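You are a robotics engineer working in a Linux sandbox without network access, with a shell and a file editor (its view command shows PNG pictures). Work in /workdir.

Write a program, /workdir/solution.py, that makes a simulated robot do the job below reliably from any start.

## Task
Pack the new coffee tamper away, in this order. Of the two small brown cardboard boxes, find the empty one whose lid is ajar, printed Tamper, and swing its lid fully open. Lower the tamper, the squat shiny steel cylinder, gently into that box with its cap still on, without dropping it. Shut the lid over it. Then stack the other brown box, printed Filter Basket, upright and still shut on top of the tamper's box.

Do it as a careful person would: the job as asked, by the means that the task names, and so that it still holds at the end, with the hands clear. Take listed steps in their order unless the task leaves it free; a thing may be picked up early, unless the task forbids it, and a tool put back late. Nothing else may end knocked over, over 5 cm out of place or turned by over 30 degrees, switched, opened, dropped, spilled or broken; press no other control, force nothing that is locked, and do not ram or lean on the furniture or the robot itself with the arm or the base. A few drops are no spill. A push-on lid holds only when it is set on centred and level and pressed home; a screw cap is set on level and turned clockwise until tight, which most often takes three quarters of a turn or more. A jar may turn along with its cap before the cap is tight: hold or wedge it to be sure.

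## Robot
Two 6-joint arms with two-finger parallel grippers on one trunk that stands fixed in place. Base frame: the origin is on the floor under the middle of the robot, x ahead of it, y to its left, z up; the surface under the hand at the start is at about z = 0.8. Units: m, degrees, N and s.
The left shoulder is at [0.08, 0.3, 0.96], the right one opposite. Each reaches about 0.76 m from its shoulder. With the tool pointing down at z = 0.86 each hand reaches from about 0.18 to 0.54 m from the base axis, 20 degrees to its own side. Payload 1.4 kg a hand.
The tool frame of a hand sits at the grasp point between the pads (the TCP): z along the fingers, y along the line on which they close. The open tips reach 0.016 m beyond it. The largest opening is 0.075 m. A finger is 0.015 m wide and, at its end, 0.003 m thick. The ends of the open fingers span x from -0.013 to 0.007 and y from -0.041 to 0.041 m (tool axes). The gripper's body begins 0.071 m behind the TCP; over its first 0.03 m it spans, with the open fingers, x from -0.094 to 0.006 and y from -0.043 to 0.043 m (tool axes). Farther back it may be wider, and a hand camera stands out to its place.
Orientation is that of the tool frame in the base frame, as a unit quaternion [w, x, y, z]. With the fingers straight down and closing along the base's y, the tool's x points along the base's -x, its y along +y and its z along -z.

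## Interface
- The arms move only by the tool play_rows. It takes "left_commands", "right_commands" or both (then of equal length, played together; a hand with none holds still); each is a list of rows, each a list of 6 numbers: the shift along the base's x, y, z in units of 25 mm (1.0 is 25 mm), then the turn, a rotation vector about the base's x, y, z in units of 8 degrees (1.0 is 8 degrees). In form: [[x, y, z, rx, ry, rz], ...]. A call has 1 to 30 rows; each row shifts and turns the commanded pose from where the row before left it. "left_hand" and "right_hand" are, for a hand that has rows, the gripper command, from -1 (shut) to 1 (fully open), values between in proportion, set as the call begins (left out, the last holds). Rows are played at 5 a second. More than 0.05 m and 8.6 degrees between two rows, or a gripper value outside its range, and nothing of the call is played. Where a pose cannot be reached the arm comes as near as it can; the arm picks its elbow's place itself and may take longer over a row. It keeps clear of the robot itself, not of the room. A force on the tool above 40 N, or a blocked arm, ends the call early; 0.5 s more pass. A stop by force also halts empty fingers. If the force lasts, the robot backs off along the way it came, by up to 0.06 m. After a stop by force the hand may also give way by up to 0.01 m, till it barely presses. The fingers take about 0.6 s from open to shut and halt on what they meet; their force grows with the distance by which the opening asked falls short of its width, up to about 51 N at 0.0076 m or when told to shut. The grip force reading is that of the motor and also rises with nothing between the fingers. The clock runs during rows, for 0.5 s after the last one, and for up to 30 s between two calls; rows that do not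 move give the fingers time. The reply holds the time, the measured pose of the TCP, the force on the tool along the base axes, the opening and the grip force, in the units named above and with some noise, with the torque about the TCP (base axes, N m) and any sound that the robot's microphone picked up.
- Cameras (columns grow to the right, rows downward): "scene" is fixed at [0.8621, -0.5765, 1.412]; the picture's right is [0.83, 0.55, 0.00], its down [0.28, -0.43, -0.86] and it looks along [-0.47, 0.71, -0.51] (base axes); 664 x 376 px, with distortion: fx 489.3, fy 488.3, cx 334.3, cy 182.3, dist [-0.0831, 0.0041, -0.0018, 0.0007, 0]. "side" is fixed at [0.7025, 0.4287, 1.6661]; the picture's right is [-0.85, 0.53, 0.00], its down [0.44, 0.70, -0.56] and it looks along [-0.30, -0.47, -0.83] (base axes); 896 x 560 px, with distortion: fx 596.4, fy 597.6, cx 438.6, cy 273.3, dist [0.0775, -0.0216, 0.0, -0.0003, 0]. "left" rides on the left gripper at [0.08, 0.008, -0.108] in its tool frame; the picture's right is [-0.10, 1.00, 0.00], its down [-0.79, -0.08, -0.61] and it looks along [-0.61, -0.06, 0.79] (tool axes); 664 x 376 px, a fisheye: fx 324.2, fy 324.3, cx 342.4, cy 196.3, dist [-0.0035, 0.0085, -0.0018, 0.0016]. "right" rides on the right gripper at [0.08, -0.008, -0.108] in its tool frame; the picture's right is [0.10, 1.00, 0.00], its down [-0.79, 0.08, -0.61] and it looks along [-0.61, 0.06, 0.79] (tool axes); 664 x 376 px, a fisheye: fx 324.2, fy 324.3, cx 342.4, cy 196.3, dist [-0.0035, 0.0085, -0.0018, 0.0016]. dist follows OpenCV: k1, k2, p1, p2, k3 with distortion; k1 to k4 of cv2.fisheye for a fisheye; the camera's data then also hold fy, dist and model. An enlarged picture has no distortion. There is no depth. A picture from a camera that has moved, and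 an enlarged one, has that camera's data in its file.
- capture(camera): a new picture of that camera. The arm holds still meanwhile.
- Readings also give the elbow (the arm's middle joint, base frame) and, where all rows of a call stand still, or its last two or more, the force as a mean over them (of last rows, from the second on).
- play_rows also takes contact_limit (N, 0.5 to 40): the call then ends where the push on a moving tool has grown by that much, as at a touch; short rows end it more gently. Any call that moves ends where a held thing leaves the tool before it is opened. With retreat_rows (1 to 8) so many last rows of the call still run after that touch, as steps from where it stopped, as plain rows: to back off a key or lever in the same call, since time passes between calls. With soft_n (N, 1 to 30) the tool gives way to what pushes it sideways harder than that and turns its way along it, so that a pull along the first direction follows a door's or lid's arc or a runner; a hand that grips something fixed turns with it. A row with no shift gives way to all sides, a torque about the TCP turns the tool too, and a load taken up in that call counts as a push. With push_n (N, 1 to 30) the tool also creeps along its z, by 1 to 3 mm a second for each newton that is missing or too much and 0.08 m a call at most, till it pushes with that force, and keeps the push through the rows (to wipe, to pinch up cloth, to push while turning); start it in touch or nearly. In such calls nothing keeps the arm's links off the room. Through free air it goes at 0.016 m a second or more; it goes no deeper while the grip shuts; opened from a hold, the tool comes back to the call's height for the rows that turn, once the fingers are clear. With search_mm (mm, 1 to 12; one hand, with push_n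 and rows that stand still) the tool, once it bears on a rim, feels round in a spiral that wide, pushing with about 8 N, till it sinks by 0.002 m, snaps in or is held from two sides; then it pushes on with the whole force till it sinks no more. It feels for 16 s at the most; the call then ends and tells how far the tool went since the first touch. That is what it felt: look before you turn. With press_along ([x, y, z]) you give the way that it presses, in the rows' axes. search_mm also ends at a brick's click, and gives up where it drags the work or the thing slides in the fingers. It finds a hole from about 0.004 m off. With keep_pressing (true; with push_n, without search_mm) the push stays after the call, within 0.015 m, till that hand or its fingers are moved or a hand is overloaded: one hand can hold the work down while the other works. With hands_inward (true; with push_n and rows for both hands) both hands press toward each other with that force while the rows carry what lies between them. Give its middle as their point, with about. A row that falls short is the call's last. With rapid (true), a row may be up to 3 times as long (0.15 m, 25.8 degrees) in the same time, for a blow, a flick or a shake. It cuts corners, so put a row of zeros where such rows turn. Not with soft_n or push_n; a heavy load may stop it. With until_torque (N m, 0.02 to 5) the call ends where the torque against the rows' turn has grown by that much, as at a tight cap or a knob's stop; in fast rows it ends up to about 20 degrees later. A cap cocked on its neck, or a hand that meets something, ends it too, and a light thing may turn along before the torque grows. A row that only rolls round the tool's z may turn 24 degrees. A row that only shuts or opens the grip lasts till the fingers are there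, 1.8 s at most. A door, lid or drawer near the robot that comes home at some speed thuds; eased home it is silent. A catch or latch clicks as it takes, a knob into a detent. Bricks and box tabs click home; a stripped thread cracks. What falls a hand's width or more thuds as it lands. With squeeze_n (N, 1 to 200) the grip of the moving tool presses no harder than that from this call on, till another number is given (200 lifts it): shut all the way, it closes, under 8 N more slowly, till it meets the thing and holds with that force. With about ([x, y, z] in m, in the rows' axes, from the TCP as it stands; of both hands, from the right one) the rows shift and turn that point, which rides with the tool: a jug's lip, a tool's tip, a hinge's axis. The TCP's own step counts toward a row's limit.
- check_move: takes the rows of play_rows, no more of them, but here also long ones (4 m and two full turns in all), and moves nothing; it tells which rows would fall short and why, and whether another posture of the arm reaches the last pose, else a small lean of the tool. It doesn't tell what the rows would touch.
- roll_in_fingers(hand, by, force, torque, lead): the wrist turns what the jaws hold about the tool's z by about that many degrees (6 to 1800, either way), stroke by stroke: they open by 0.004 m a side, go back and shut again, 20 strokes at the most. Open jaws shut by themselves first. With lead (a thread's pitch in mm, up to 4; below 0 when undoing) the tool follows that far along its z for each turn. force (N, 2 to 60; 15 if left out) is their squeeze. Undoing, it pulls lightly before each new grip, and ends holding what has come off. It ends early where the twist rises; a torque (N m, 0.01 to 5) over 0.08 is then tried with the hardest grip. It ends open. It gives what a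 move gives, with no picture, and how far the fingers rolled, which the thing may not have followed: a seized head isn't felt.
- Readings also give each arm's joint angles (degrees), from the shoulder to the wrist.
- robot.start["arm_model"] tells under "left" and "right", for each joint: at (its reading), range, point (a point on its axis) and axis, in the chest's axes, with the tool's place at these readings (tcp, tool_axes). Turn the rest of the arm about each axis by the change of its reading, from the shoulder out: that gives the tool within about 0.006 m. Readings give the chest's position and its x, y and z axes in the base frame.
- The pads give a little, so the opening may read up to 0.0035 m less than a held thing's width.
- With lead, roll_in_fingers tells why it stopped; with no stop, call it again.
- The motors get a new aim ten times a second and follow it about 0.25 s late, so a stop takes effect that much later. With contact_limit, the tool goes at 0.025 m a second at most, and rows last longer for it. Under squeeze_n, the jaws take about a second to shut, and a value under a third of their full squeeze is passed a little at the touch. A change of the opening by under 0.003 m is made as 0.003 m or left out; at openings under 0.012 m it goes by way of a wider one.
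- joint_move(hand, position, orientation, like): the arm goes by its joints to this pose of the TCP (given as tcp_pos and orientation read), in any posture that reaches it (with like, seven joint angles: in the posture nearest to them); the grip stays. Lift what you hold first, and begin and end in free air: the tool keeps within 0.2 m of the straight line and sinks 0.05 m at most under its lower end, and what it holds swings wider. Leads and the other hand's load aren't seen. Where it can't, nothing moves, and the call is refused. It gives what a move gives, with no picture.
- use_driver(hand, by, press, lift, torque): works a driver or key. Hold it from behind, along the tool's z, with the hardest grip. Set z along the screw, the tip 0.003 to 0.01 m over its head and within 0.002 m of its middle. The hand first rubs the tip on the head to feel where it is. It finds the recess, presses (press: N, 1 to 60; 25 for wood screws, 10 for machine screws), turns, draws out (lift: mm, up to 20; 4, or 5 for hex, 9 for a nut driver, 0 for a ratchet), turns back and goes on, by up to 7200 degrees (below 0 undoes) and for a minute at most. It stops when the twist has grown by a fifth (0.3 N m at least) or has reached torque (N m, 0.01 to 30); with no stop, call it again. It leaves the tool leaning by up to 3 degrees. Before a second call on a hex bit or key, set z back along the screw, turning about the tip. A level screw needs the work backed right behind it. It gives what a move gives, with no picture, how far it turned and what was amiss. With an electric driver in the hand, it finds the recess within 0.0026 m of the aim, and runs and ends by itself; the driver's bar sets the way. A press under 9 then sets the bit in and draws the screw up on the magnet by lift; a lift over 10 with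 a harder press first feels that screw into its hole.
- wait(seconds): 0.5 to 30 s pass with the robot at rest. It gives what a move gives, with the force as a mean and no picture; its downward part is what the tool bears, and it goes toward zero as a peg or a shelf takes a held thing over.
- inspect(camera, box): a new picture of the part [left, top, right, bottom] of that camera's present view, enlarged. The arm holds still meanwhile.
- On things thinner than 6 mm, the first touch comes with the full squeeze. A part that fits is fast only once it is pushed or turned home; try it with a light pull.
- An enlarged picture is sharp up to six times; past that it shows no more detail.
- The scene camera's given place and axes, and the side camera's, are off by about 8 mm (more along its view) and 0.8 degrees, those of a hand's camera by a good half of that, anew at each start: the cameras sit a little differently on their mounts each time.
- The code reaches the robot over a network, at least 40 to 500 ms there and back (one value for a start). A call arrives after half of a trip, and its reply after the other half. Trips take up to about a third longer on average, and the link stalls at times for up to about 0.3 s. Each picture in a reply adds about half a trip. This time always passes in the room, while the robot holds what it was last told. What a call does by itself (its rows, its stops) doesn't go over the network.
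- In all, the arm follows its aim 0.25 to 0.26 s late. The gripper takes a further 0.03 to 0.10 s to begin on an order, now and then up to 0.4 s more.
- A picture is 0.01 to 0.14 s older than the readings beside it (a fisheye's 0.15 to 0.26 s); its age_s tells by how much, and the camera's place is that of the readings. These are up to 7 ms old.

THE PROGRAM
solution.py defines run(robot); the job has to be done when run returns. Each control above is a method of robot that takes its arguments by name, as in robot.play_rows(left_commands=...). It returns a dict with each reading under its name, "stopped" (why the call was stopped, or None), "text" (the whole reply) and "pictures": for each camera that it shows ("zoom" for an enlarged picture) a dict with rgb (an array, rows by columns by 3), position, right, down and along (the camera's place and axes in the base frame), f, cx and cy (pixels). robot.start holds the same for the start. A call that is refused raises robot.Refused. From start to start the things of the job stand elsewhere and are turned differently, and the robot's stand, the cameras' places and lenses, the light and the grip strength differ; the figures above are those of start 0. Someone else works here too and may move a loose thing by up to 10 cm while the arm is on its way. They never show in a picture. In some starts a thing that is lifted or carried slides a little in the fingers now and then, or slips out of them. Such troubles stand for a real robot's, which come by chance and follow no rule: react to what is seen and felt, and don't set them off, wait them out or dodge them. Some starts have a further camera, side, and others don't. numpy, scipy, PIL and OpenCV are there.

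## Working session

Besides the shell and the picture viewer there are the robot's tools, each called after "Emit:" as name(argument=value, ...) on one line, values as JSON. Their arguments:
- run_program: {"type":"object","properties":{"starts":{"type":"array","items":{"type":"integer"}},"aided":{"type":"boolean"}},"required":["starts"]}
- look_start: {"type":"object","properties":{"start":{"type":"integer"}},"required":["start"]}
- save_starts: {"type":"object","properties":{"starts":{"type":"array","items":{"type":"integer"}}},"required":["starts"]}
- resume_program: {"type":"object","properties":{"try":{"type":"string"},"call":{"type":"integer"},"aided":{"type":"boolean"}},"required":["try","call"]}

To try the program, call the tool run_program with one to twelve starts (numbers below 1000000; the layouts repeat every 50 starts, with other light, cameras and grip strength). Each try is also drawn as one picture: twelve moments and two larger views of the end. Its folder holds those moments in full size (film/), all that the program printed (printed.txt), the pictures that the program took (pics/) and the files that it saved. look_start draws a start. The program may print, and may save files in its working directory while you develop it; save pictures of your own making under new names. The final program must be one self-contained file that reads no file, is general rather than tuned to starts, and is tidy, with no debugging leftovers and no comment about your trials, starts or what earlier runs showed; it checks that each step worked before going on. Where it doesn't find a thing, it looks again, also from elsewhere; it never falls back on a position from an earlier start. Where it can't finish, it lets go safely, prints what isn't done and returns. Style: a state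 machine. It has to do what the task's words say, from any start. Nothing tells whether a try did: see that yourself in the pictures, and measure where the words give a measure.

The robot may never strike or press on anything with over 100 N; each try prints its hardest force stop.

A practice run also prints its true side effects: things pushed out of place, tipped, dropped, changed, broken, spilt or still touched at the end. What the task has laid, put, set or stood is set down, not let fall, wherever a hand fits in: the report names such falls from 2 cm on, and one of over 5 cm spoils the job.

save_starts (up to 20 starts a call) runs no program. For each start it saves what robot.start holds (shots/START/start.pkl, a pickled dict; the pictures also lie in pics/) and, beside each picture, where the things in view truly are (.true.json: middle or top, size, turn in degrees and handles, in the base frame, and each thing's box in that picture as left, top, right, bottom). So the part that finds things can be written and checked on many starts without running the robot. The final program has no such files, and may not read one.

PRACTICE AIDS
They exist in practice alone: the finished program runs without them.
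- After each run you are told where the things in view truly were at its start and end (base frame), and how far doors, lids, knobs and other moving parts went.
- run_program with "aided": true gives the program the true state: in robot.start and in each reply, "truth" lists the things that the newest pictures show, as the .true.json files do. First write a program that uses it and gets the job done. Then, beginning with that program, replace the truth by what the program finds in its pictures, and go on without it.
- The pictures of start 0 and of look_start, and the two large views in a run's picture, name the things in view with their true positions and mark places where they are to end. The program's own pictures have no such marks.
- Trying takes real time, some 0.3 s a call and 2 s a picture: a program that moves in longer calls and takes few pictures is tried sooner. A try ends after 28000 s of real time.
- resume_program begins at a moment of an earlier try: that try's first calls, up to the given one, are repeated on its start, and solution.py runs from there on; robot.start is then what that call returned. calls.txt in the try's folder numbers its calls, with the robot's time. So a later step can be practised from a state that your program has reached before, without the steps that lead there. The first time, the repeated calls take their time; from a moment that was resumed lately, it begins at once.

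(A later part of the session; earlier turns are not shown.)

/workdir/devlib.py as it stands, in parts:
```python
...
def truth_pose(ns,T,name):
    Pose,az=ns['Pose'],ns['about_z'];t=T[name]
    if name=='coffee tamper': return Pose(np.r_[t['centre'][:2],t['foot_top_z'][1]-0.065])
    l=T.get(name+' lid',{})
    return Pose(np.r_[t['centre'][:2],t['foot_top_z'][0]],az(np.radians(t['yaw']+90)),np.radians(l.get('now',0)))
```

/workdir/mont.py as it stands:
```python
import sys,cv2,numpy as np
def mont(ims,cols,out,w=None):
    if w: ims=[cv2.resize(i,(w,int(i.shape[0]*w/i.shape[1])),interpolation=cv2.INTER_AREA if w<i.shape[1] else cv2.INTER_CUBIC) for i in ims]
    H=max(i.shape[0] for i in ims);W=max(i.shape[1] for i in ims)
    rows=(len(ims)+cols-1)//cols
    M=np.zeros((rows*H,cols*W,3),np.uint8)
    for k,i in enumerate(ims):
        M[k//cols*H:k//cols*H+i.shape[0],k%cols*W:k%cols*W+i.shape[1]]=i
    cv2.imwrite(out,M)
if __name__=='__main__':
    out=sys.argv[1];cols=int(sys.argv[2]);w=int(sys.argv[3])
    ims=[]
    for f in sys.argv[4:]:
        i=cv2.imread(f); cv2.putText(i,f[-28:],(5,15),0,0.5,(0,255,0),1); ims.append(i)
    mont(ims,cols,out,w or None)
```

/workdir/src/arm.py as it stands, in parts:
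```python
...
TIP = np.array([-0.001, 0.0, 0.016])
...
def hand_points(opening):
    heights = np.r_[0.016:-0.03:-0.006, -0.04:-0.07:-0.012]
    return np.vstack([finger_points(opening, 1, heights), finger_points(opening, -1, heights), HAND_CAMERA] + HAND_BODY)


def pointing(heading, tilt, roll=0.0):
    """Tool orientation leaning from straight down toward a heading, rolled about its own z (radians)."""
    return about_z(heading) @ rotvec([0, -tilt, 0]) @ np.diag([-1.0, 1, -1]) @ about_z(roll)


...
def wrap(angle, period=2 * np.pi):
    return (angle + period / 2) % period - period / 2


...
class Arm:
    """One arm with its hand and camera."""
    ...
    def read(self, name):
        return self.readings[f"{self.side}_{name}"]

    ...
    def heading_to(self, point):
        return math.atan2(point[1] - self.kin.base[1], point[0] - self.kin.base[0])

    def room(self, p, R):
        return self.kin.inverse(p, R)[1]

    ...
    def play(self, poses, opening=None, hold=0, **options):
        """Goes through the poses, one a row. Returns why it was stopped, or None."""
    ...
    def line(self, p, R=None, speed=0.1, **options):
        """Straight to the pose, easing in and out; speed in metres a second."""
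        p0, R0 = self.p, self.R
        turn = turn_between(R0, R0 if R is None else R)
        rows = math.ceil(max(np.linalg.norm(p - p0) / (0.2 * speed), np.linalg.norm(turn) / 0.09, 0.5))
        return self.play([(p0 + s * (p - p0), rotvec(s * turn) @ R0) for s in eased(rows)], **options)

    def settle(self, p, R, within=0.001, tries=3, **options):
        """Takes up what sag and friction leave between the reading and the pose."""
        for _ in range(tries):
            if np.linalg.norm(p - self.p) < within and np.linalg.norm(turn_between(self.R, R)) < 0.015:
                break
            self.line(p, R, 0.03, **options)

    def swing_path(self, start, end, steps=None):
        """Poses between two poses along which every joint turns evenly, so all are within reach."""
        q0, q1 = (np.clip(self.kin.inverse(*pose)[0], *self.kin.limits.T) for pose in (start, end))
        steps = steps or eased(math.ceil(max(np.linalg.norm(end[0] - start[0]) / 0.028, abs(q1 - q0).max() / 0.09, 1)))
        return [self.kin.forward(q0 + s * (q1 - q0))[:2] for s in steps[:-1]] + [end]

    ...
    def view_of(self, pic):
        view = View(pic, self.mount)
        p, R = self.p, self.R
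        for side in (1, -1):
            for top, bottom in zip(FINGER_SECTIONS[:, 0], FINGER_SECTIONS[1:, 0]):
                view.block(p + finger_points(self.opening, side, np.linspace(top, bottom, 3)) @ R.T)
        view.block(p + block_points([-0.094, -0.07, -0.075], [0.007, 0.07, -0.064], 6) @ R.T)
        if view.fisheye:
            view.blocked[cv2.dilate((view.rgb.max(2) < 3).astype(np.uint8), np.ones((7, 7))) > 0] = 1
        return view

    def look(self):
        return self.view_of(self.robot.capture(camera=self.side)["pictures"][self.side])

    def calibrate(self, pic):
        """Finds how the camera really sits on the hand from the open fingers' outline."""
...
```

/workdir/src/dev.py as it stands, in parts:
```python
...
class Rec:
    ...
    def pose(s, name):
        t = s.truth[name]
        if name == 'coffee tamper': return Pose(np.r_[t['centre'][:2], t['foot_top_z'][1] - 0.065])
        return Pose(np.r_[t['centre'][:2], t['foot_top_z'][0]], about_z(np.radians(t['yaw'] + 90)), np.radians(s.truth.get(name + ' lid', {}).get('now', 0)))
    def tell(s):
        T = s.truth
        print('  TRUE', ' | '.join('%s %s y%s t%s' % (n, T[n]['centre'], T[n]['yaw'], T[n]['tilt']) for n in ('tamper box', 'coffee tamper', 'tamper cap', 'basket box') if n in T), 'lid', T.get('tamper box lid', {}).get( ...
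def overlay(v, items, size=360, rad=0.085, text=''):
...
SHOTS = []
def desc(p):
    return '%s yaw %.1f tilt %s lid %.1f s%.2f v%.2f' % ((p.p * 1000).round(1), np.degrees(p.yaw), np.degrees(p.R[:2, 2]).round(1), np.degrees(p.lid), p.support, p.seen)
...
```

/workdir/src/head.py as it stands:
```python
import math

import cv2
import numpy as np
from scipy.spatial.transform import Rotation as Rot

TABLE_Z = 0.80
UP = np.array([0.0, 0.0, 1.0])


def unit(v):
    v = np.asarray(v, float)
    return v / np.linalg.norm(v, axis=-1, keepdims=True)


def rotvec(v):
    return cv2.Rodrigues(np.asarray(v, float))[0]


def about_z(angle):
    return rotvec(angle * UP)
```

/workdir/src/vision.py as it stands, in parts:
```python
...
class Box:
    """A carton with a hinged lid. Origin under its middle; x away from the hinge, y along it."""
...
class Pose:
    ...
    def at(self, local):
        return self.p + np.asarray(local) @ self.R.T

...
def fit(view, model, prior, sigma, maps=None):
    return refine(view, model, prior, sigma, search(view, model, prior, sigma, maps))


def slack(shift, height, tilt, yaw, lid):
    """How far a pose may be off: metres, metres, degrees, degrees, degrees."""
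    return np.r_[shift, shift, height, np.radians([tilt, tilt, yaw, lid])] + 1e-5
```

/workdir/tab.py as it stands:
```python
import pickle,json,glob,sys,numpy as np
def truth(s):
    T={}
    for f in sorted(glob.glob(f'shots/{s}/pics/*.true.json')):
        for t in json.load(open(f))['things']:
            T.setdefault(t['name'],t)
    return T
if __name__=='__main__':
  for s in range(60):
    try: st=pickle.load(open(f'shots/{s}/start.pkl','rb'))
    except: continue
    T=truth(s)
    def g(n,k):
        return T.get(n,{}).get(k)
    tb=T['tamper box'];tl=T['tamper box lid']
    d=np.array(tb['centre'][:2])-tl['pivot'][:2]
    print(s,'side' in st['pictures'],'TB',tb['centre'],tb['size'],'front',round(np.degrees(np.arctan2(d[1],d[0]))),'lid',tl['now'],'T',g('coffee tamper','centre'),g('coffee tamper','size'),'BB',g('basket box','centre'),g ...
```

```bash
cd /workdir; cat > src/e3.py <<'E'
def exp(rec):
    TB=Box(.066,.068,.068)
    rd=dict(rec.start);a=Arm(rec,'right',rd)
    a.calibrate(rec.start['pictures']['right'])
    b0=rec.pose('tamper box');hd=a.heading_to(b0.p)
    a.line(a.p+0.09*UP)
    def tool(tilt,roll): return pointing(hd,np.radians(tilt),np.radians(roll))
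    R=tool(12,0);p=b0.at([0.02,0,0.145]);print(a.room(p,R))
    a.play(a.swing_path((a.p,a.R),(p,R)),hold=1)
    def see(prior,sg):
        v=a.look();b=fit(v,TB,prior,sg);print('box',desc(b));rec.tell();SHOTS.append(overlay(v,[(TB,b)]));return b
    b=see(b0,slack(.012,.008,3,4,3))
    R=tool(8,90);print(a.room(p,R))
    a.line(b.at([0.045,0,0.135]),R,opening=0.0,squeeze_n=5,hold=2)
    b=see(b,slack(.008,.006,3,4,3))
    def tip(lid,back=0):
        out,under=np.array([np.cos(lid),0,np.sin(lid)]),np.array([np.sin(lid),0,-np.cos(lid)])
        return b.at(TB.hinge+TB.lid_length*out+TB.FLAP*under+[0.004+back,0,-0.008])-R@TIP
    a.line(tip(b.lid,0.01)+0.04*UP);a.line(tip(b.lid,0.01),R,0.05);a.settle(tip(b.lid,0.01),R)
    b=see(b,slack(.004,.004,1,1,3))
    for l in (55,70,85,100,115,130,145,155):
        a.line(tip(np.radians(l)),R,0.03);rec.tell()
        if l in(70,115,155):
            rec.capture(camera='side')
    a.line(a.p+b.R@[0.01,0,0.04]);rec.tell()
    rec.wait(seconds=5);rec.tell()
    b.lid=np.radians(rec.truth['tamper box lid']['now'])
    b=see(b,slack(.008,.006,3,4,10))
E
cat > mk.sh <<'E'
cat src/head.py src/vision.py src/arm.py src/dev.py src/$1.py > solution.py
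E
sh mk.sh e3
```

```text
(no output)
```

Emit:
run_program(starts=[0], aided=true)

```text
start 0: the program ran to its end; ended at 39 s after 23 calls; force stops 0; side effects: none; picture: runs/007_start0/film.png
truly, at the start (base frame, m): tamper box lid middle [0.422, -0.026, 0.894], turned to 44.3 degrees (shut 0.0, open 150.0); coffee tamper middle [0.651, 0.008, 0.845], turned -70.0 degrees; tamper box middle [0.417, -0.029, 0.834], turned 122.0 degrees; basket box middle [0.696, 0.19, 0.832], turned -74.0 degrees; tamping mat middle [0.56, -0.38, 0.803], turned -86.0 degrees; espresso cup middle [0.525, 0.46, 0.828], turned 180.0 degrees; espresso cup middle [0.54, 0.55, 0.828], turned 110.0 degrees; milk pitcher middle [0.651, 0.435, 0.847], turned 60.0 degrees; basket box lid middle [0.7, 0.191, 0.864], turned to -0.0 degrees (shut 0.0, open 150.0); teaspoon middle [0.715, -0.41, 0.807], turned -10.0 degrees; kitchen scale middle [0.58, -0.61, 0.809], turned -90.0 degrees; bubble wrap middle [0.644, 0.031, 0.803], its own corners [[0.595, 0.128, 0.809], [0.597, -0.067, 0.809], [0.703, -0.07, 0.803], [0.695, 0.129, 0.803]], 100% lying open; kitchen scale tare button middle [0.494, -0.665, 0.819], slid to -0.0 (shut 0.0, open 0.002); tamper cap middle [0.651, 0.008, 0.818], turned -70.0 degrees; sugar bowl middle [0.74, -0.495, 0.82], turned -90.0 degrees
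truly, at the end (base frame, m): tamper box lid middle [0.468, -0.043, 0.893], turned to 42.8 degrees (shut 0.0, open 150.0); coffee tamper middle [0.651, 0.008, 0.845], turned -70.0 degrees; tamper box middle [0.464, -0.046, 0.834], turned 127.0 degrees; basket box middle [0.696, 0.19, 0.832], turned -74.0 degrees; tamper cap middle [0.651, 0.008, 0.818], turned -70.0 degrees; bubble wrap middle [0.644, 0.031, 0.803], its own corners [[0.595, 0.128, 0.809], [0.597, -0.067, 0.809], [0.703, -0.07, 0.803], [0.695, 0.129, 0.803]], 100% lying open; espresso cup middle [0.525, 0.46, 0.828], turned 180.0 degrees; latte cup middle [0.756, 0.021, 0.839], turned -90.0 degrees; basket box lid middle [0.7, 0.191, 0.864], turned to -0.0 degrees (shut 0.0, open 150.0); espresso cup middle [0.54, 0.55, 0.828], turned 110.0 degrees; milk pitcher middle [0.651, 0.435, 0.847], turned 60.0 degrees; tamping mat middle [0.56, -0.38, 0.803], turned -86.0 degrees; marker pen middle [0.859, -0.204, 0.805], turned 121.0 degrees
truly, parts that move: tamper box lid turns from 0 (shut) to 150 (open) degrees: 44.3 at the start, 42.8 to 44.3 on the way, 42.8 at the end; basket box lid turns from 0 (shut) to 150 (open) degrees: -0 at the start, -0 to -0 on the way, -0 at the end; kitchen scale tare button slides from 0 (shut) to 2 (open) mm: -0 at the start, -0 to -0 on the way, -0 at the end
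```

```bash
cd /workdir; R=$(ls -d runs/* | tail -1); cat $R/out.txt | sed 's/| coffee.*lid/lid/'; python3 mont.py v/a.png 4 0 $R/fit_*.jpg
```

```text
  #1 t2 r [0.3958, -0.3, 0.9688] F [2.8, 1.1, -0.7] op 0.0751 0.1  
0.36882921142233216
  #2 t6 r [0.4007, -0.0405, 0.9531] F [-1.3, -1.9, -0.6] op 0.0751 0.1  
box [413.9 -32.  800.6] yaw -150.3 tilt [1.  0.4] lid 43.9 s0.81 v0.99
  TRUE tamper box [0.417, -0.029, 0.834] y122.0 t0 lid 44.3
0.3821277496077624
  #4 t11 r [0.3778, -0.0509, 0.9307] F [2.0, 2.4, 0.1] op 0.0 0.0  
box [417.3 -32.8 799.7] yaw -150.5 tilt [1.3 0.6] lid 43.6 s0.81 v0.87
  TRUE tamper box [0.417, -0.029, 0.834] y122.0 t0 lid 44.3
  #6 t13 r [0.3821, -0.0517, 0.9519] F [-3.5, -2.0, -2.3] op 0.0 0.1  
  #7 t15 r [0.387, -0.0498, 0.9198] F [-0.4, 0.0, 1.2] op 0.0 0.0  
  #8 t16 r [0.3841, -0.0514, 0.9116] F [0.6, -0.2, 1.7] op 0.0 0.0  
box [419.2 -24.  796. ] yaw -149.4 tilt [ 2.7 -0.1] lid 47.5 s0.23 v0.91
  TRUE tamper box [0.464, -0.046, 0.834] y127.0 t0 lid 42.8
  #10 t19 r [0.4045, -0.0369, 0.9144] F [-4.0, -2.6, -1.9] op 0.0 0.0  
  TRUE tamper box [0.464, -0.046, 0.834] y127.0 t0 lid 42.8
  #11 t21 r [0.4163, -0.0283, 0.929] F [-5.1, -3.6, -1.5] op 0.0 0.0  
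  TRUE tamper box [0.464, -0.046, 0.834] y127.0 t0 lid 42.8
  #13 t23 r [0.4293, -0.02, 0.9349] F [-5.0, -3.9, -2.4] op 0.0 0.0  
  TRUE tamper box [0.464, -0.046, 0.834] y127.0 t0 lid 42.8
  #14 t25 r [0.4458, -0.0103, 0.9377] F [-5.6, -3.5, -1.6] op 0.0 0.0  
  TRUE tamper box [0.464, -0.046, 0.834] y127.0 t0 lid 42.8
  #15 t27 r [0.4592, -0.0032, 0.9354] F [-6.2, -4.4, -2.1] op 0.0 0.0  
  TRUE tamper box [0.464, -0.046, 0.834] y127.0 t0 lid 42.8
  #17 t29 r [0.4733, 0.0049, 0.9287] F [-5.9, -3.7, -1.5] op 0.0 0.0  
  TRUE tamper box [0.464, -0.046, 0.834] y127.0 t0 lid 42.8
  #18 t31 r [0.4849, 0.0122, 0.9186] F [-3.6, -2.6, -0.4] op 0.0 0.1  
  TRUE tamper box [0.464, -0.046, 0.834] y127.0 t0 lid 42.8
  #19 t32 r [0.4902, 0.0158, 0.9076] F [-3.7, -1.7, 1.4] op 0.0 0.1  
  TRUE tamper box [0.464, -0.046, 0.834] y127.0 t0 lid 42.8
  #21 t33 r [0.4901, 0.0157, 0.9079] F [-3.5, -1.3, 2.0] op 0.0 0.0  ['right hand out of reach, approached as far as the arm can: row 1 (row 1: joint 4 at its end (1 is at the shoulder); short by 0.005 m and 0.0 degrees)']
  TRUE tamper box [0.464, -0.046, 0.834] y127.0 t0 lid 42.8
  TRUE tamper box [0.464, -0.046, 0.834] y127.0 t0 lid 42.8
box [459.3 -47.1 800.9] yaw -145.7 tilt [ 1.  -0.2] lid 41.9 s0.84 v0.94
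  TRUE tamper box [0.464, -0.046, 0.834] y127.0 t0 lid 42.8
```

View /workdir/v/a.png

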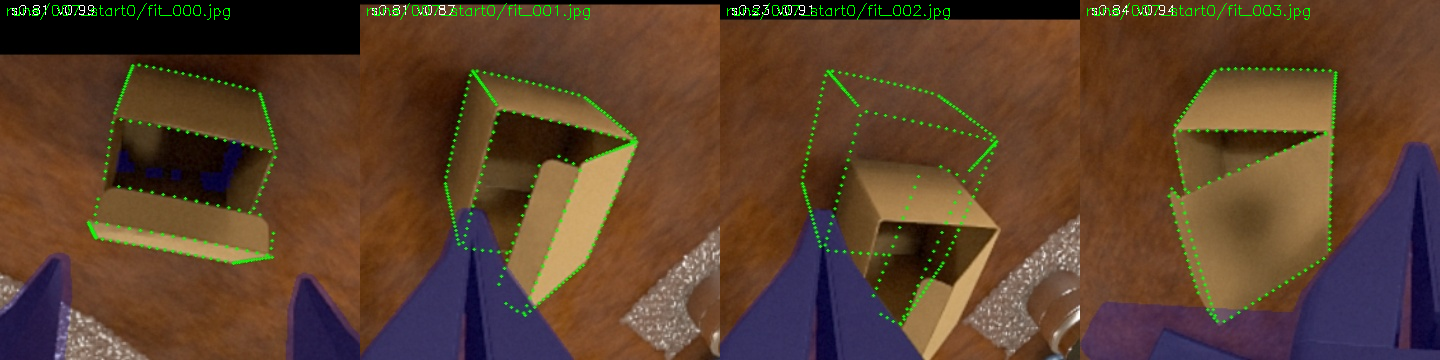

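```bash
cd /workdir; R=runs/007_start0; python3 - <<E
import pickle
L,_=pickle.load(open('$R/log.pkl','rb'))
for i,l in enumerate(L[:11]):
    T={t['name']:t for t in l[2]['truth']};print(i+1,l[0],l[2]['t'],T['tamper box']['centre'],T['tamper box']['yaw'],T['tamper box lid']['now'])
E
cat $R/printed.txt; ls $R/film
```

```text
1 play_rows 2.3 [0.417, -0.029, 0.834] 122.0 44.3
2 play_rows 5.6 [0.417, -0.029, 0.834] 122.0 44.3
3 capture 5.6 [0.417, -0.029, 0.834] 122.0 44.3
4 play_rows 11.3 [0.417, -0.029, 0.834] 122.0 44.3
5 capture 11.3 [0.417, -0.029, 0.834] 122.0 44.3
6 play_rows 13.0 [0.417, -0.029, 0.834] 122.0 44.3
7 play_rows 15.1 [0.464, -0.046, 0.834] 127.0 42.8
8 play_rows 16.3 [0.464, -0.046, 0.834] 127.0 42.8
9 capture 16.3 [0.464, -0.046, 0.834] 127.0 42.8
10 play_rows 19.0 [0.464, -0.046, 0.834] 127.0 42.8
11 play_rows 21.0 [0.464, -0.046, 0.834] 127.0 42.8
00_0s.png
01_6s.png
02_6s.png
03_11s.png
04_17s.png
05_17s.png
06_23s.png
07_23s.png
08_29s.png
09_39s.png
10_39s.png
11_39s.png
```

```bash
cd /workdir; python3 - <<'E'
s=open('src/e3.py').read()
a=s.index("    a.line(tip(b.lid,0.01)+0.04*UP)");b=s.index("    for l in (55")
s=s[:a]+"""    for k in range(3):
        a.line(tip(b.lid,0.01)+0.04*UP);a.line(tip(b.lid,0.01),R,0.05);a.settle(tip(b.lid,0.01),R)
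        old=b;b=see(rec.pose('tamper box'),slack(.006,.004,2,3,3))
        if np.linalg.norm(old.p-b.p)<0.008:break
        a.line(a.p+0.04*UP)
"""+s[b:]
s=s.replace("tool(8,90)","tool(14,90)")
open('src/e3.py','w').write(s)
s=open('src/arm.py').read()
s=s.replace("""        if view.fisheye:
            view.blocked[cv2.dilate((view.rgb.max(2) < 3).astype(np.uint8), np.ones((7, 7))) > 0] = 1
""","")
open('src/arm.py','w').write(s)
s=open('src/dev.py').read()
s=s.replace("""for n in ('tamper box', 'coffee tamper', 'tamper cap', 'basket box') if n in T)""","""for n in names if n in T)""").replace("def tell(s):","def tell(s, names=('tamper box',)):")
open('src/dev.py','w').write(s)
E
sed -i 's/cv2.putText(i,f\[-28:\],(5,15),0,0.5,(0,255,0),1)/cv2.putText(i,f.split("\/")[-1],(5,i.shape[0]-6),0,0.45,(0,255,0),1)/' mont.py
sh mk.sh e3
```

```text
(no output)
```

Emit:
run_program(starts=[50], aided=true)

```text
start 50: the program ran to its end; ended at 38 s after 25 calls; force stops 0; side effects: tamper box tipped; tamper box was pushed out of place; picture: runs/008_start50/film.png
truly, at the start (base frame, m): tamper box lid middle [0.422, -0.026, 0.894], turned to 44.3 degrees (shut 0.0, open 150.0); coffee tamper middle [0.651, 0.008, 0.845], turned -70.0 degrees; tamper box middle [0.417, -0.029, 0.834], turned 122.0 degrees; basket box middle [0.696, 0.19, 0.832], turned -74.0 degrees; tamping mat middle [0.56, -0.38, 0.803], turned -86.0 degrees; espresso cup middle [0.525, 0.46, 0.828], turned 180.0 degrees; espresso cup middle [0.54, 0.55, 0.828], turned 110.0 degrees; milk pitcher middle [0.651, 0.435, 0.847], turned 60.0 degrees; basket box lid middle [0.7, 0.191, 0.864], turned to -0.0 degrees (shut 0.0, open 150.0); teaspoon middle [0.715, -0.41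, 0.807], turned -10.0 degrees; kitchen scale middle [0.58, -0.61, 0.809], turned -90.0 degrees; bubble wrap middle [0.644, 0.031, 0.803], its own corners [[0.595, 0.128, 0.809], [0.597, -0.067, 0.809], [0.703, -0.07, 0.803], [0.695, 0.129, 0.803]], 100% lying open; kitchen scale tare button middle [0.494, -0.665, 0.819], slid to -0.0 (shut 0.0, open 0.002); tamper cap middle [0.651, 0.008, 0.818], turned -70.0 degrees; sugar bowl middle [0.74, -0.495, 0.82], turned -90.0 degrees
truly, at the end (base frame, m): tamper box lid middle [0.533, 0.046, 0.805], turned to 84.7 degrees (shut 0.0, open 150.0); coffee tamper middle [0.651, 0.008, 0.845], turned -70.0 degrees; tamper box middle [0.473, 0.007, 0.833], turned 123.0 degrees; basket box middle [0.696, 0.19, 0.832], turned -74.0 degrees; tamper cap middle [0.651, 0.008, 0.818], turned -70.0 degrees; bubble wrap middle [0.644, 0.031, 0.803], its own corners [[0.595, 0.128, 0.809], [0.597, -0.067, 0.809], [0.703, -0.07, 0.803], [0.695, 0.129, 0.803]], 100% lying open; espresso cup middle [0.525, 0.46, 0.828], turned 180.0 degrees; espresso cup middle [0.54, 0.55, 0.828], turned 110.0 degrees; latte cup middle [0.756, 0.021, 0.839], turned -90.0 degrees; basket box lid middle [0.7, 0.191, 0.864], turned to -0.0 degrees (shut 0.0, open 150.0); milk pitcher middle [0.651, 0.435, 0.847], turned 60.0 degrees; tamping mat middle [0.56, -0.38, 0.803], turned -86.0 degrees
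truly, parts that move: tamper box lid turns from 0 (shut) to 150 (open) degrees: 44.3 at the start, 44.3 to 84.7 on the way, 84.7 at the end; basket box lid turns from 0 (shut) to 150 (open) degrees: -0 at the start, -0 to -0 on the way, -0 at the end; kitchen scale tare button slides from 0 (shut) to 2 (open) mm: -0 at the start, -0 to -0 on the way, -0 at the end
```

```bash
cd /workdir; R=$(ls -d runs/* | tail -1); cat $R/out.txt; python3 mont.py v/a.png 5 0 $R/fit_*.jpg
```

```text
  #1 t2 r [0.3955, -0.2989, 0.9684] F [-2.0, -0.3, -2.5] op 0.0749 0.1  
0.3689283577082032
  #2 t5 r [0.4007, -0.0418, 0.9524] F [-4.8, -4.4, -2.2] op 0.0749 0.0  
box [413.  -30.4 800.6] yaw -150.5 tilt [1.5 0.3] lid 43.1 s0.74 v1.00
  TRUE tamper box [0.417, -0.029, 0.834] y122.0 t0 lid 44.3
0.5493868209848649
  #4 t11 r [0.3775, -0.0499, 0.9316] F [1.1, 1.3, -0.5] op 0.0 0.1  
box [417.8 -33.9 797.8] yaw -149.9 tilt [1.9 0.4] lid 43.2 s0.75 v0.89
  TRUE tamper box [0.417, -0.029, 0.834] y122.0 t0 lid 44.3
  #6 t12 r [0.3828, -0.0544, 0.9465] F [-0.7, -0.3, -2.6] op 0.0 0.0  
  #7 t14 r [0.3871, -0.053, 0.9215] F [0.0, 0.6, 1.2] op 0.0 0.0  
  #8 t15 r [0.3855, -0.0533, 0.9084] F [0.4, 0.1, 2.0] op 0.0 0.0  
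  #9 t16 r [0.3823, -0.0551, 0.9054] F [-3.4, -1.9, -0.8] op 0.0 0.0  
  #10 t17 r [0.3836, -0.0545, 0.906] F [-2.6, 0.0, -0.9] op 0.0 0.1  
box [417.9 -32.4 797.4] yaw -149.6 tilt [2.  0.4] lid 43.4 s0.75 v0.86
  TRUE tamper box [0.417, -0.029, 0.834] y122.0 t0 lid 44.3
  #12 t19 r [0.402, -0.0434, 0.9217] F [-6.8, -5.1, -1.0] op 0.0 0.0  
  TRUE tamper box [0.419, -0.028, 0.835] y123.0 t3 lid 46.9
  #13 t20 r [0.4128, -0.0369, 0.9292] F [-3.6, -1.2, -0.8] op 0.0 0.2  
  TRUE tamper box [0.422, -0.027, 0.838] y123.0 t7 lid 52.0
  #15 t22 r [0.4266, -0.0284, 0.9374] F [-7.6, -4.7, -2.7] op 0.0 0.1  
  TRUE tamper box [0.424, -0.026, 0.839] y123.0 t10 lid 62.4
  #16 t24 r [0.4401, -0.0195, 0.9386] F [-4.6, -3.0, -1.1] op 0.0 0.0  
  TRUE tamper box [0.427, -0.023, 0.842] y123.0 t17 lid 63.7
  #17 t26 r [0.4552, -0.0112, 0.9362] F [-5.4, -2.6, -2.2] op 0.0 0.1  
  TRUE tamper box [0.432, -0.02, 0.844] y123.0 t24 lid 65.1
  #19 t27 r [0.47, -0.003, 0.9301] F [-7.2, -4.2, -1.7] op 0.0 0.0  
  TRUE tamper box [0.437, -0.017, 0.846] y123.0 t32 lid 65.2
  #20 t29 r [0.4799, 0.004, 0.92] F [-6.3, -2.5, -1.4] op 0.0 0.1  
  TRUE tamper box [0.473, 0.007, 0.833] y123.0 t90 lid 84.6
  #21 t30 r [0.4878, 0.0085, 0.9124] F [5.0, 3.0, 2.2] op 0.0 0.0  
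  TRUE tamper box [0.473, 0.007, 0.833] y123.0 t90 lid 84.7
  #23 t32 r [0.4792, 0.003, 0.9361] F [-4.7, -2.6, -4.1] op 0.0 0.0  
  TRUE tamper box [0.473, 0.007, 0.833] y123.0 t90 lid 84.7
  TRUE tamper box [0.473, 0.007, 0.833] y123.0 t90 lid 84.7
box [414.3 -31.7 789. ] yaw -152.1 tilt [-0.5  1. ] lid 89.9 s0.45 v1.00
  TRUE tamper box [0.473, 0.007, 0.833] y123.0 t90 lid 84.7
```

View /workdir/v/a.png

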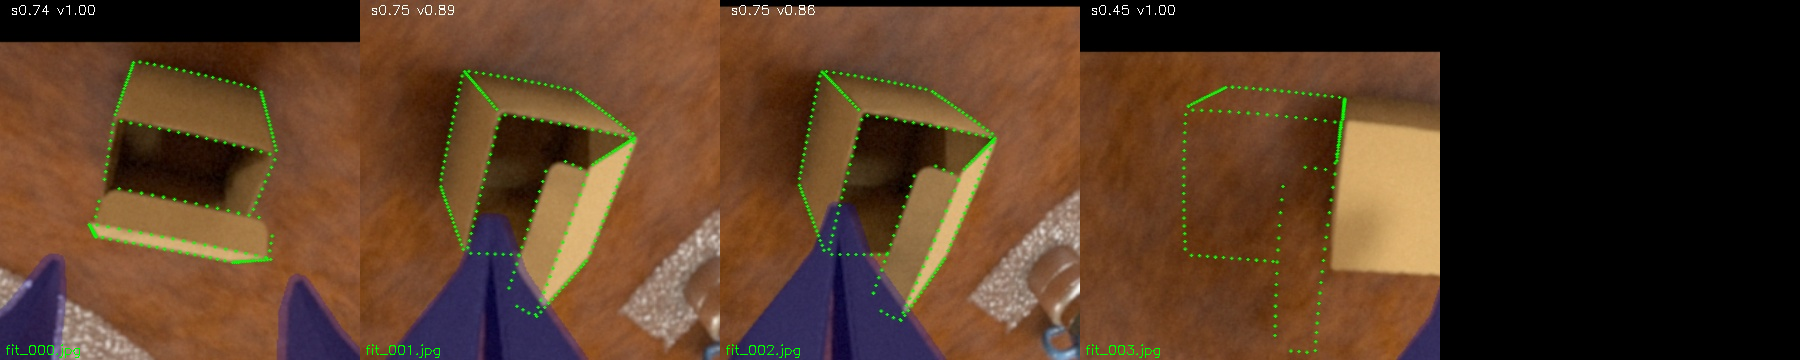

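```bash
cd /workdir; python3 - <<'E'
s=open('src/e3.py').read()
a=s.index("    def tip(");b=s.index("    for k in range(3)")
s=s[:a]+"""    def tip(lid,back=0):
        out,under=np.array([np.cos(lid),0,np.sin(lid)]),np.array([np.sin(lid),0,-np.cos(lid)])
        d=np.interp(np.degrees(lid),[44,100,115,150],[0.024,0.005,0.005,0.012])
        return b.at(TB.hinge+TB.lid_length*out+TB.FLAP*under+[0.003+0.16*d+back,0,-d])-R@TIP
"""+s[b:]
s=s.replace("tip(b.lid,0.01)","tip(b.lid,0.005)").replace("+0.04*UP","+0.05*UP")
a=s.index("    for l in (55");b=s.index("    a.line(a.p+b.R")
s=s[:a]+"""    for l in (44,50,57,64,72,80,88,96,104,112,120,130,140,150,156):
        a.line(tip(np.radians(l)),R,0.02);print(l,end='');rec.tell()
        if rec.truth['tamper box']['tilt']>15:
            a.line(a.p+b.R@[0.035,0,0.0]);rec.tell();break
"""+s[b:]
s=s.replace("tool(14,90)","tool(18,90)")
open('src/e3.py','w').write(s)
E
sh mk.sh e3
```

```text
(no output)
```

Emit:
run_program(starts=[50], aided=true)

```text
start 50: the program ran to its end; ended at 54 s after 36 calls; force stops 0; side effects: tamper box lid is still touched; picture: runs/009_start50/film.png
truly, at the start (base frame, m): tamper box lid middle [0.422, -0.026, 0.894], turned to 44.3 degrees (shut 0.0, open 150.0); coffee tamper middle [0.651, 0.008, 0.845], turned -70.0 degrees; tamper box middle [0.417, -0.029, 0.834], turned 122.0 degrees; basket box middle [0.696, 0.19, 0.832], turned -74.0 degrees; tamping mat middle [0.56, -0.38, 0.803], turned -86.0 degrees; espresso cup middle [0.525, 0.46, 0.828], turned 180.0 degrees; espresso cup middle [0.54, 0.55, 0.828], turned 110.0 degrees; milk pitcher middle [0.651, 0.435, 0.847], turned 60.0 degrees; basket box lid middle [0.7, 0.191, 0.864], turned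 to -0.0 degrees (shut 0.0, open 150.0); teaspoon middle [0.715, -0.41, 0.807], turned -10.0 degrees; kitchen scale middle [0.58, -0.61, 0.809], turned -90.0 degrees; bubble wrap middle [0.644, 0.031, 0.803], its own corners [[0.595, 0.128, 0.809], [0.597, -0.067, 0.809], [0.703, -0.07, 0.803], [0.695, 0.129, 0.803]], 100% lying open; kitchen scale tare button middle [0.494, -0.665, 0.819], slid to -0.0 (shut 0.0, open 0.002); tamper cap middle [0.651, 0.008, 0.818], turned -70.0 degrees; sugar bowl middle [0.74, -0.495, 0.82], turned -90.0 degrees
truly, at the end (base frame, m): tamper box lid middle [0.492, 0.065, 0.888], turned to 150.0 degrees (shut 0.0, open 150.0); coffee tamper middle [0.651, 0.008, 0.845], turned -70.0 degrees; tamper box middle [0.44, 0.03, 0.834], turned 124.0 degrees; basket box middle [0.696, 0.19, 0.832], turned -74.0 degrees; bubble wrap middle [0.644, 0.031, 0.803], its own corners [[0.595, 0.128, 0.809], [0.597, -0.067, 0.809], [0.703, -0.07, 0.803], [0.695, 0.129, 0.803]], 100% lying open; tamper cap middle [0.651, 0.008, 0.818], turned -70.0 degrees; espresso cup middle [0.525, 0.46, 0.828], turned 180.0 degrees; basket box lid middle [0.7, 0.191, 0.864], turned to -0.0 degrees (shut 0.0, open 150.0); latte cup middle [0.756, 0.021, 0.839], turned -90.0 degrees; espresso cup middle [0.54, 0.55, 0.828], turned 110.0 degrees; milk pitcher middle [0.651, 0.435, 0.847], turned 60.0 degrees
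truly, parts that move: tamper box lid turns from 0 (shut) to 150 (open) degrees: 44.3 at the start, 41.2 to 150 on the way, 150 at the end; basket box lid turns from 0 (shut) to 150 (open) degrees: -0 at the start, -0 to -0 on the way, -0 at the end; kitchen scale tare button slides from 0 (shut) to 2 (open) mm: -0 at the start, -0 to -0 on the way, -0 at the end
```

```bash
cd /workdir; R=$(ls -d runs/* | tail -1); cat $R/out.txt | sed 's/F \[.*//; s/TRUE tamper box//' | tail -42
```

```text
  #13 t20 r [0.4132, 0.0043, 0.9476] 
  #14 t22 r [0.4136, 0.009, 0.8922] 
  #15 t23 r [0.4098, 0.0057, 0.8845] 
  #16 t24 r [0.4099, 0.0049, 0.8843] 
  #17 t24 r [0.411, 0.0053, 0.8861] 
box [441.   27.2 797.4] yaw -148.4 tilt [ 1.7 -0. ] lid 41.1 s0.69 v0.81
   [0.438, 0.03, 0.834] y123.0 t0 lid 41.2
  #19 t26 r [0.4133, 0.0074, 0.8916] 
44   [0.438, 0.03, 0.834] y123.0 t0 lid 41.2
  #20 t28 r [0.4182, 0.0112, 0.9052] 
50   [0.438, 0.03, 0.834] y123.0 t0 lid 45.6
  #21 t29 r [0.4222, 0.0149, 0.91] 
57   [0.44, 0.03, 0.835] y124.0 t2 lid 47.7
  #22 t30 r [0.4271, 0.0177, 0.9162] 
64   [0.44, 0.031, 0.835] y124.0 t2 lid 54.3
  #23 t32 r [0.4354, 0.0227, 0.9241] 
72   [0.44, 0.031, 0.835] y124.0 t3 lid 63.6
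  #24 t34 r [0.4426, 0.0267, 0.9307] 
80   [0.439, 0.03, 0.834] y124.0 t0 lid 78.4
  #25 t35 r [0.4494, 0.0311, 0.9357] 
88   [0.439, 0.03, 0.834] y124.0 t0 lid 85.9
  #26 t37 r [0.4597, 0.0375, 0.9398] 
96   [0.439, 0.03, 0.834] y124.0 t0 lid 97.0
  #27 t38 r [0.4657, 0.04, 0.9421] 
104   [0.439, 0.03, 0.834] y124.0 t0 lid 102.9
  #28 t39 r [0.4744, 0.0449, 0.9416] 
112   [0.439, 0.03, 0.834] y124.0 t0 lid 112.0
  #29 t41 r [0.4832, 0.0512, 0.936] 
120   [0.439, 0.03, 0.834] y124.0 t0 lid 121.9
  #30 t42 r [0.4887, 0.0557, 0.9307] 
130   [0.439, 0.03, 0.834] y124.0 t0 lid 128.8
  #31 t44 r [0.4971, 0.0604, 0.9208] 
140   [0.439, 0.03, 0.834] y124.0 t0 lid 138.7
  #32 t46 r [0.5046, 0.0652, 0.9105] 
150   [0.44, 0.03, 0.835] y124.0 t2 lid 150.0
  #33 t47 r [0.5087, 0.0678, 0.9085] 
156   [0.441, 0.031, 0.836] y124.0 t4 lid 150.0
  #34 t48 r [0.5041, 0.0639, 0.9164] 
   [0.439, 0.03, 0.834] y124.0 t0 lid 150.0
   [0.44, 0.03, 0.834] y124.0 t0 lid 150.0
box [437.9  31.1 799.7] yaw -148.4 tilt [-0.5 -1.8] lid 154.7 s0.71 v0.88
   [0.44, 0.03, 0.834] y124.0 t0 lid 150.0
```

```bash
cd /workdir; cat > t5.py <<'E'
for f in('head','vision','arm'):exec(open(f'src/{f}.py').read())
import pickle,time
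from tab import truth
from devlib import truth_pose
st=pickle.load(open('shots/3/start.pkl','rb'))
A={h:Arm(None,h,st) for h in('left','right')}
H=hand_points(0.075)
for s in range(50):
    b=truth_pose(globals(),truth(s),'basket box');a=A['left'];best=None
    hd=a.heading_to(b.p);dy=np.degrees(wrap(b.yaw-hd,np.pi/2))
    for back in (0,0.01,0.02,0.028,0.035):
      for skew in (0,):
        for t in range(-30,90,3):
          for k in range(4):
            h=b.yaw+k*np.pi/2;R=pointing(h,np.radians(t));d=np.array([np.cos(h),np.sin(h),0])
            for z in(0.048,0.056):
                p=b.p+z*UP-back*d
                if a.room(p,R)>0.05 and a.room(p+0.02*UP,R)>0.02 and (H@R.T+p)[:,2].min()>0.808:
                    if best is None or abs(t)<abs(best[1]): best=(back,t,z,round(np.degrees(wrap(h-hd))))
      if best:break
    r=np.linalg.norm(b.p[:2]-a.kin.base[:2])
    if r>0.6:print(s,'r%.3f dyaw %.0f'%(r,dy),best)
E
python3 t5.py
```

```text
0 r0.646 dyaw 26 (0, 48, 0.048, 26)
1 r0.700 dyaw -24 (0, 63, 0.048, -24)
3 r0.675 dyaw 1 (0, 51, 0.048, 1)
5 r0.697 dyaw -4 (0, 57, 0.048, -4)
7 r0.669 dyaw -18 (0, 51, 0.048, -18)
9 r0.652 dyaw 25 (0, 48, 0.048, 25)
11 r0.706 dyaw -43 None
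13 r0.733 dyaw 19 (0.02, 66, 0.056, 19)
14 r0.630 dyaw -14 (0, 39, 0.048, -14)
15 r0.603 dyaw -12 (0, 33, 0.048, -12)
16 r0.678 dyaw 38 (0, 63, 0.048, 38)
17 r0.699 dyaw 9 (0, 57, 0.048, 9)
18 r0.667 dyaw 9 (0, 48, 0.048, 9)
19 r0.669 dyaw -4 (0, 48, 0.048, -4)
20 r0.603 dyaw 11 (0, 33, 0.048, 11)
22 r0.629 dyaw -27 (0, 42, 0.048, -27)
23 r0.662 dyaw -24 (0, 51, 0.048, -24)
24 r0.608 dyaw -2 (0, 33, 0.048, -2)
27 r0.659 dyaw -36 (0, 54, 0.048, -36)
28 r0.609 dyaw 29 (0, 39, 0.048, 29)
29 r0.604 dyaw -37 (0, 39, 0.048, -37)
30 r0.608 dyaw -31 (0, 39, 0.048, -31)
35 r0.619 dyaw 11 (0, 36, 0.048, 11)
40 r0.623 dyaw -10 (0, 39, 0.048, -10)
43 r0.699 dyaw -15 (0, 60, 0.048, -15)
44 r0.665 dyaw -34 (0, 57, 0.048, -34)
45 r0.737 dyaw -32 None
46 r0.716 dyaw -1 (0, 63, 0.048, -1)
```

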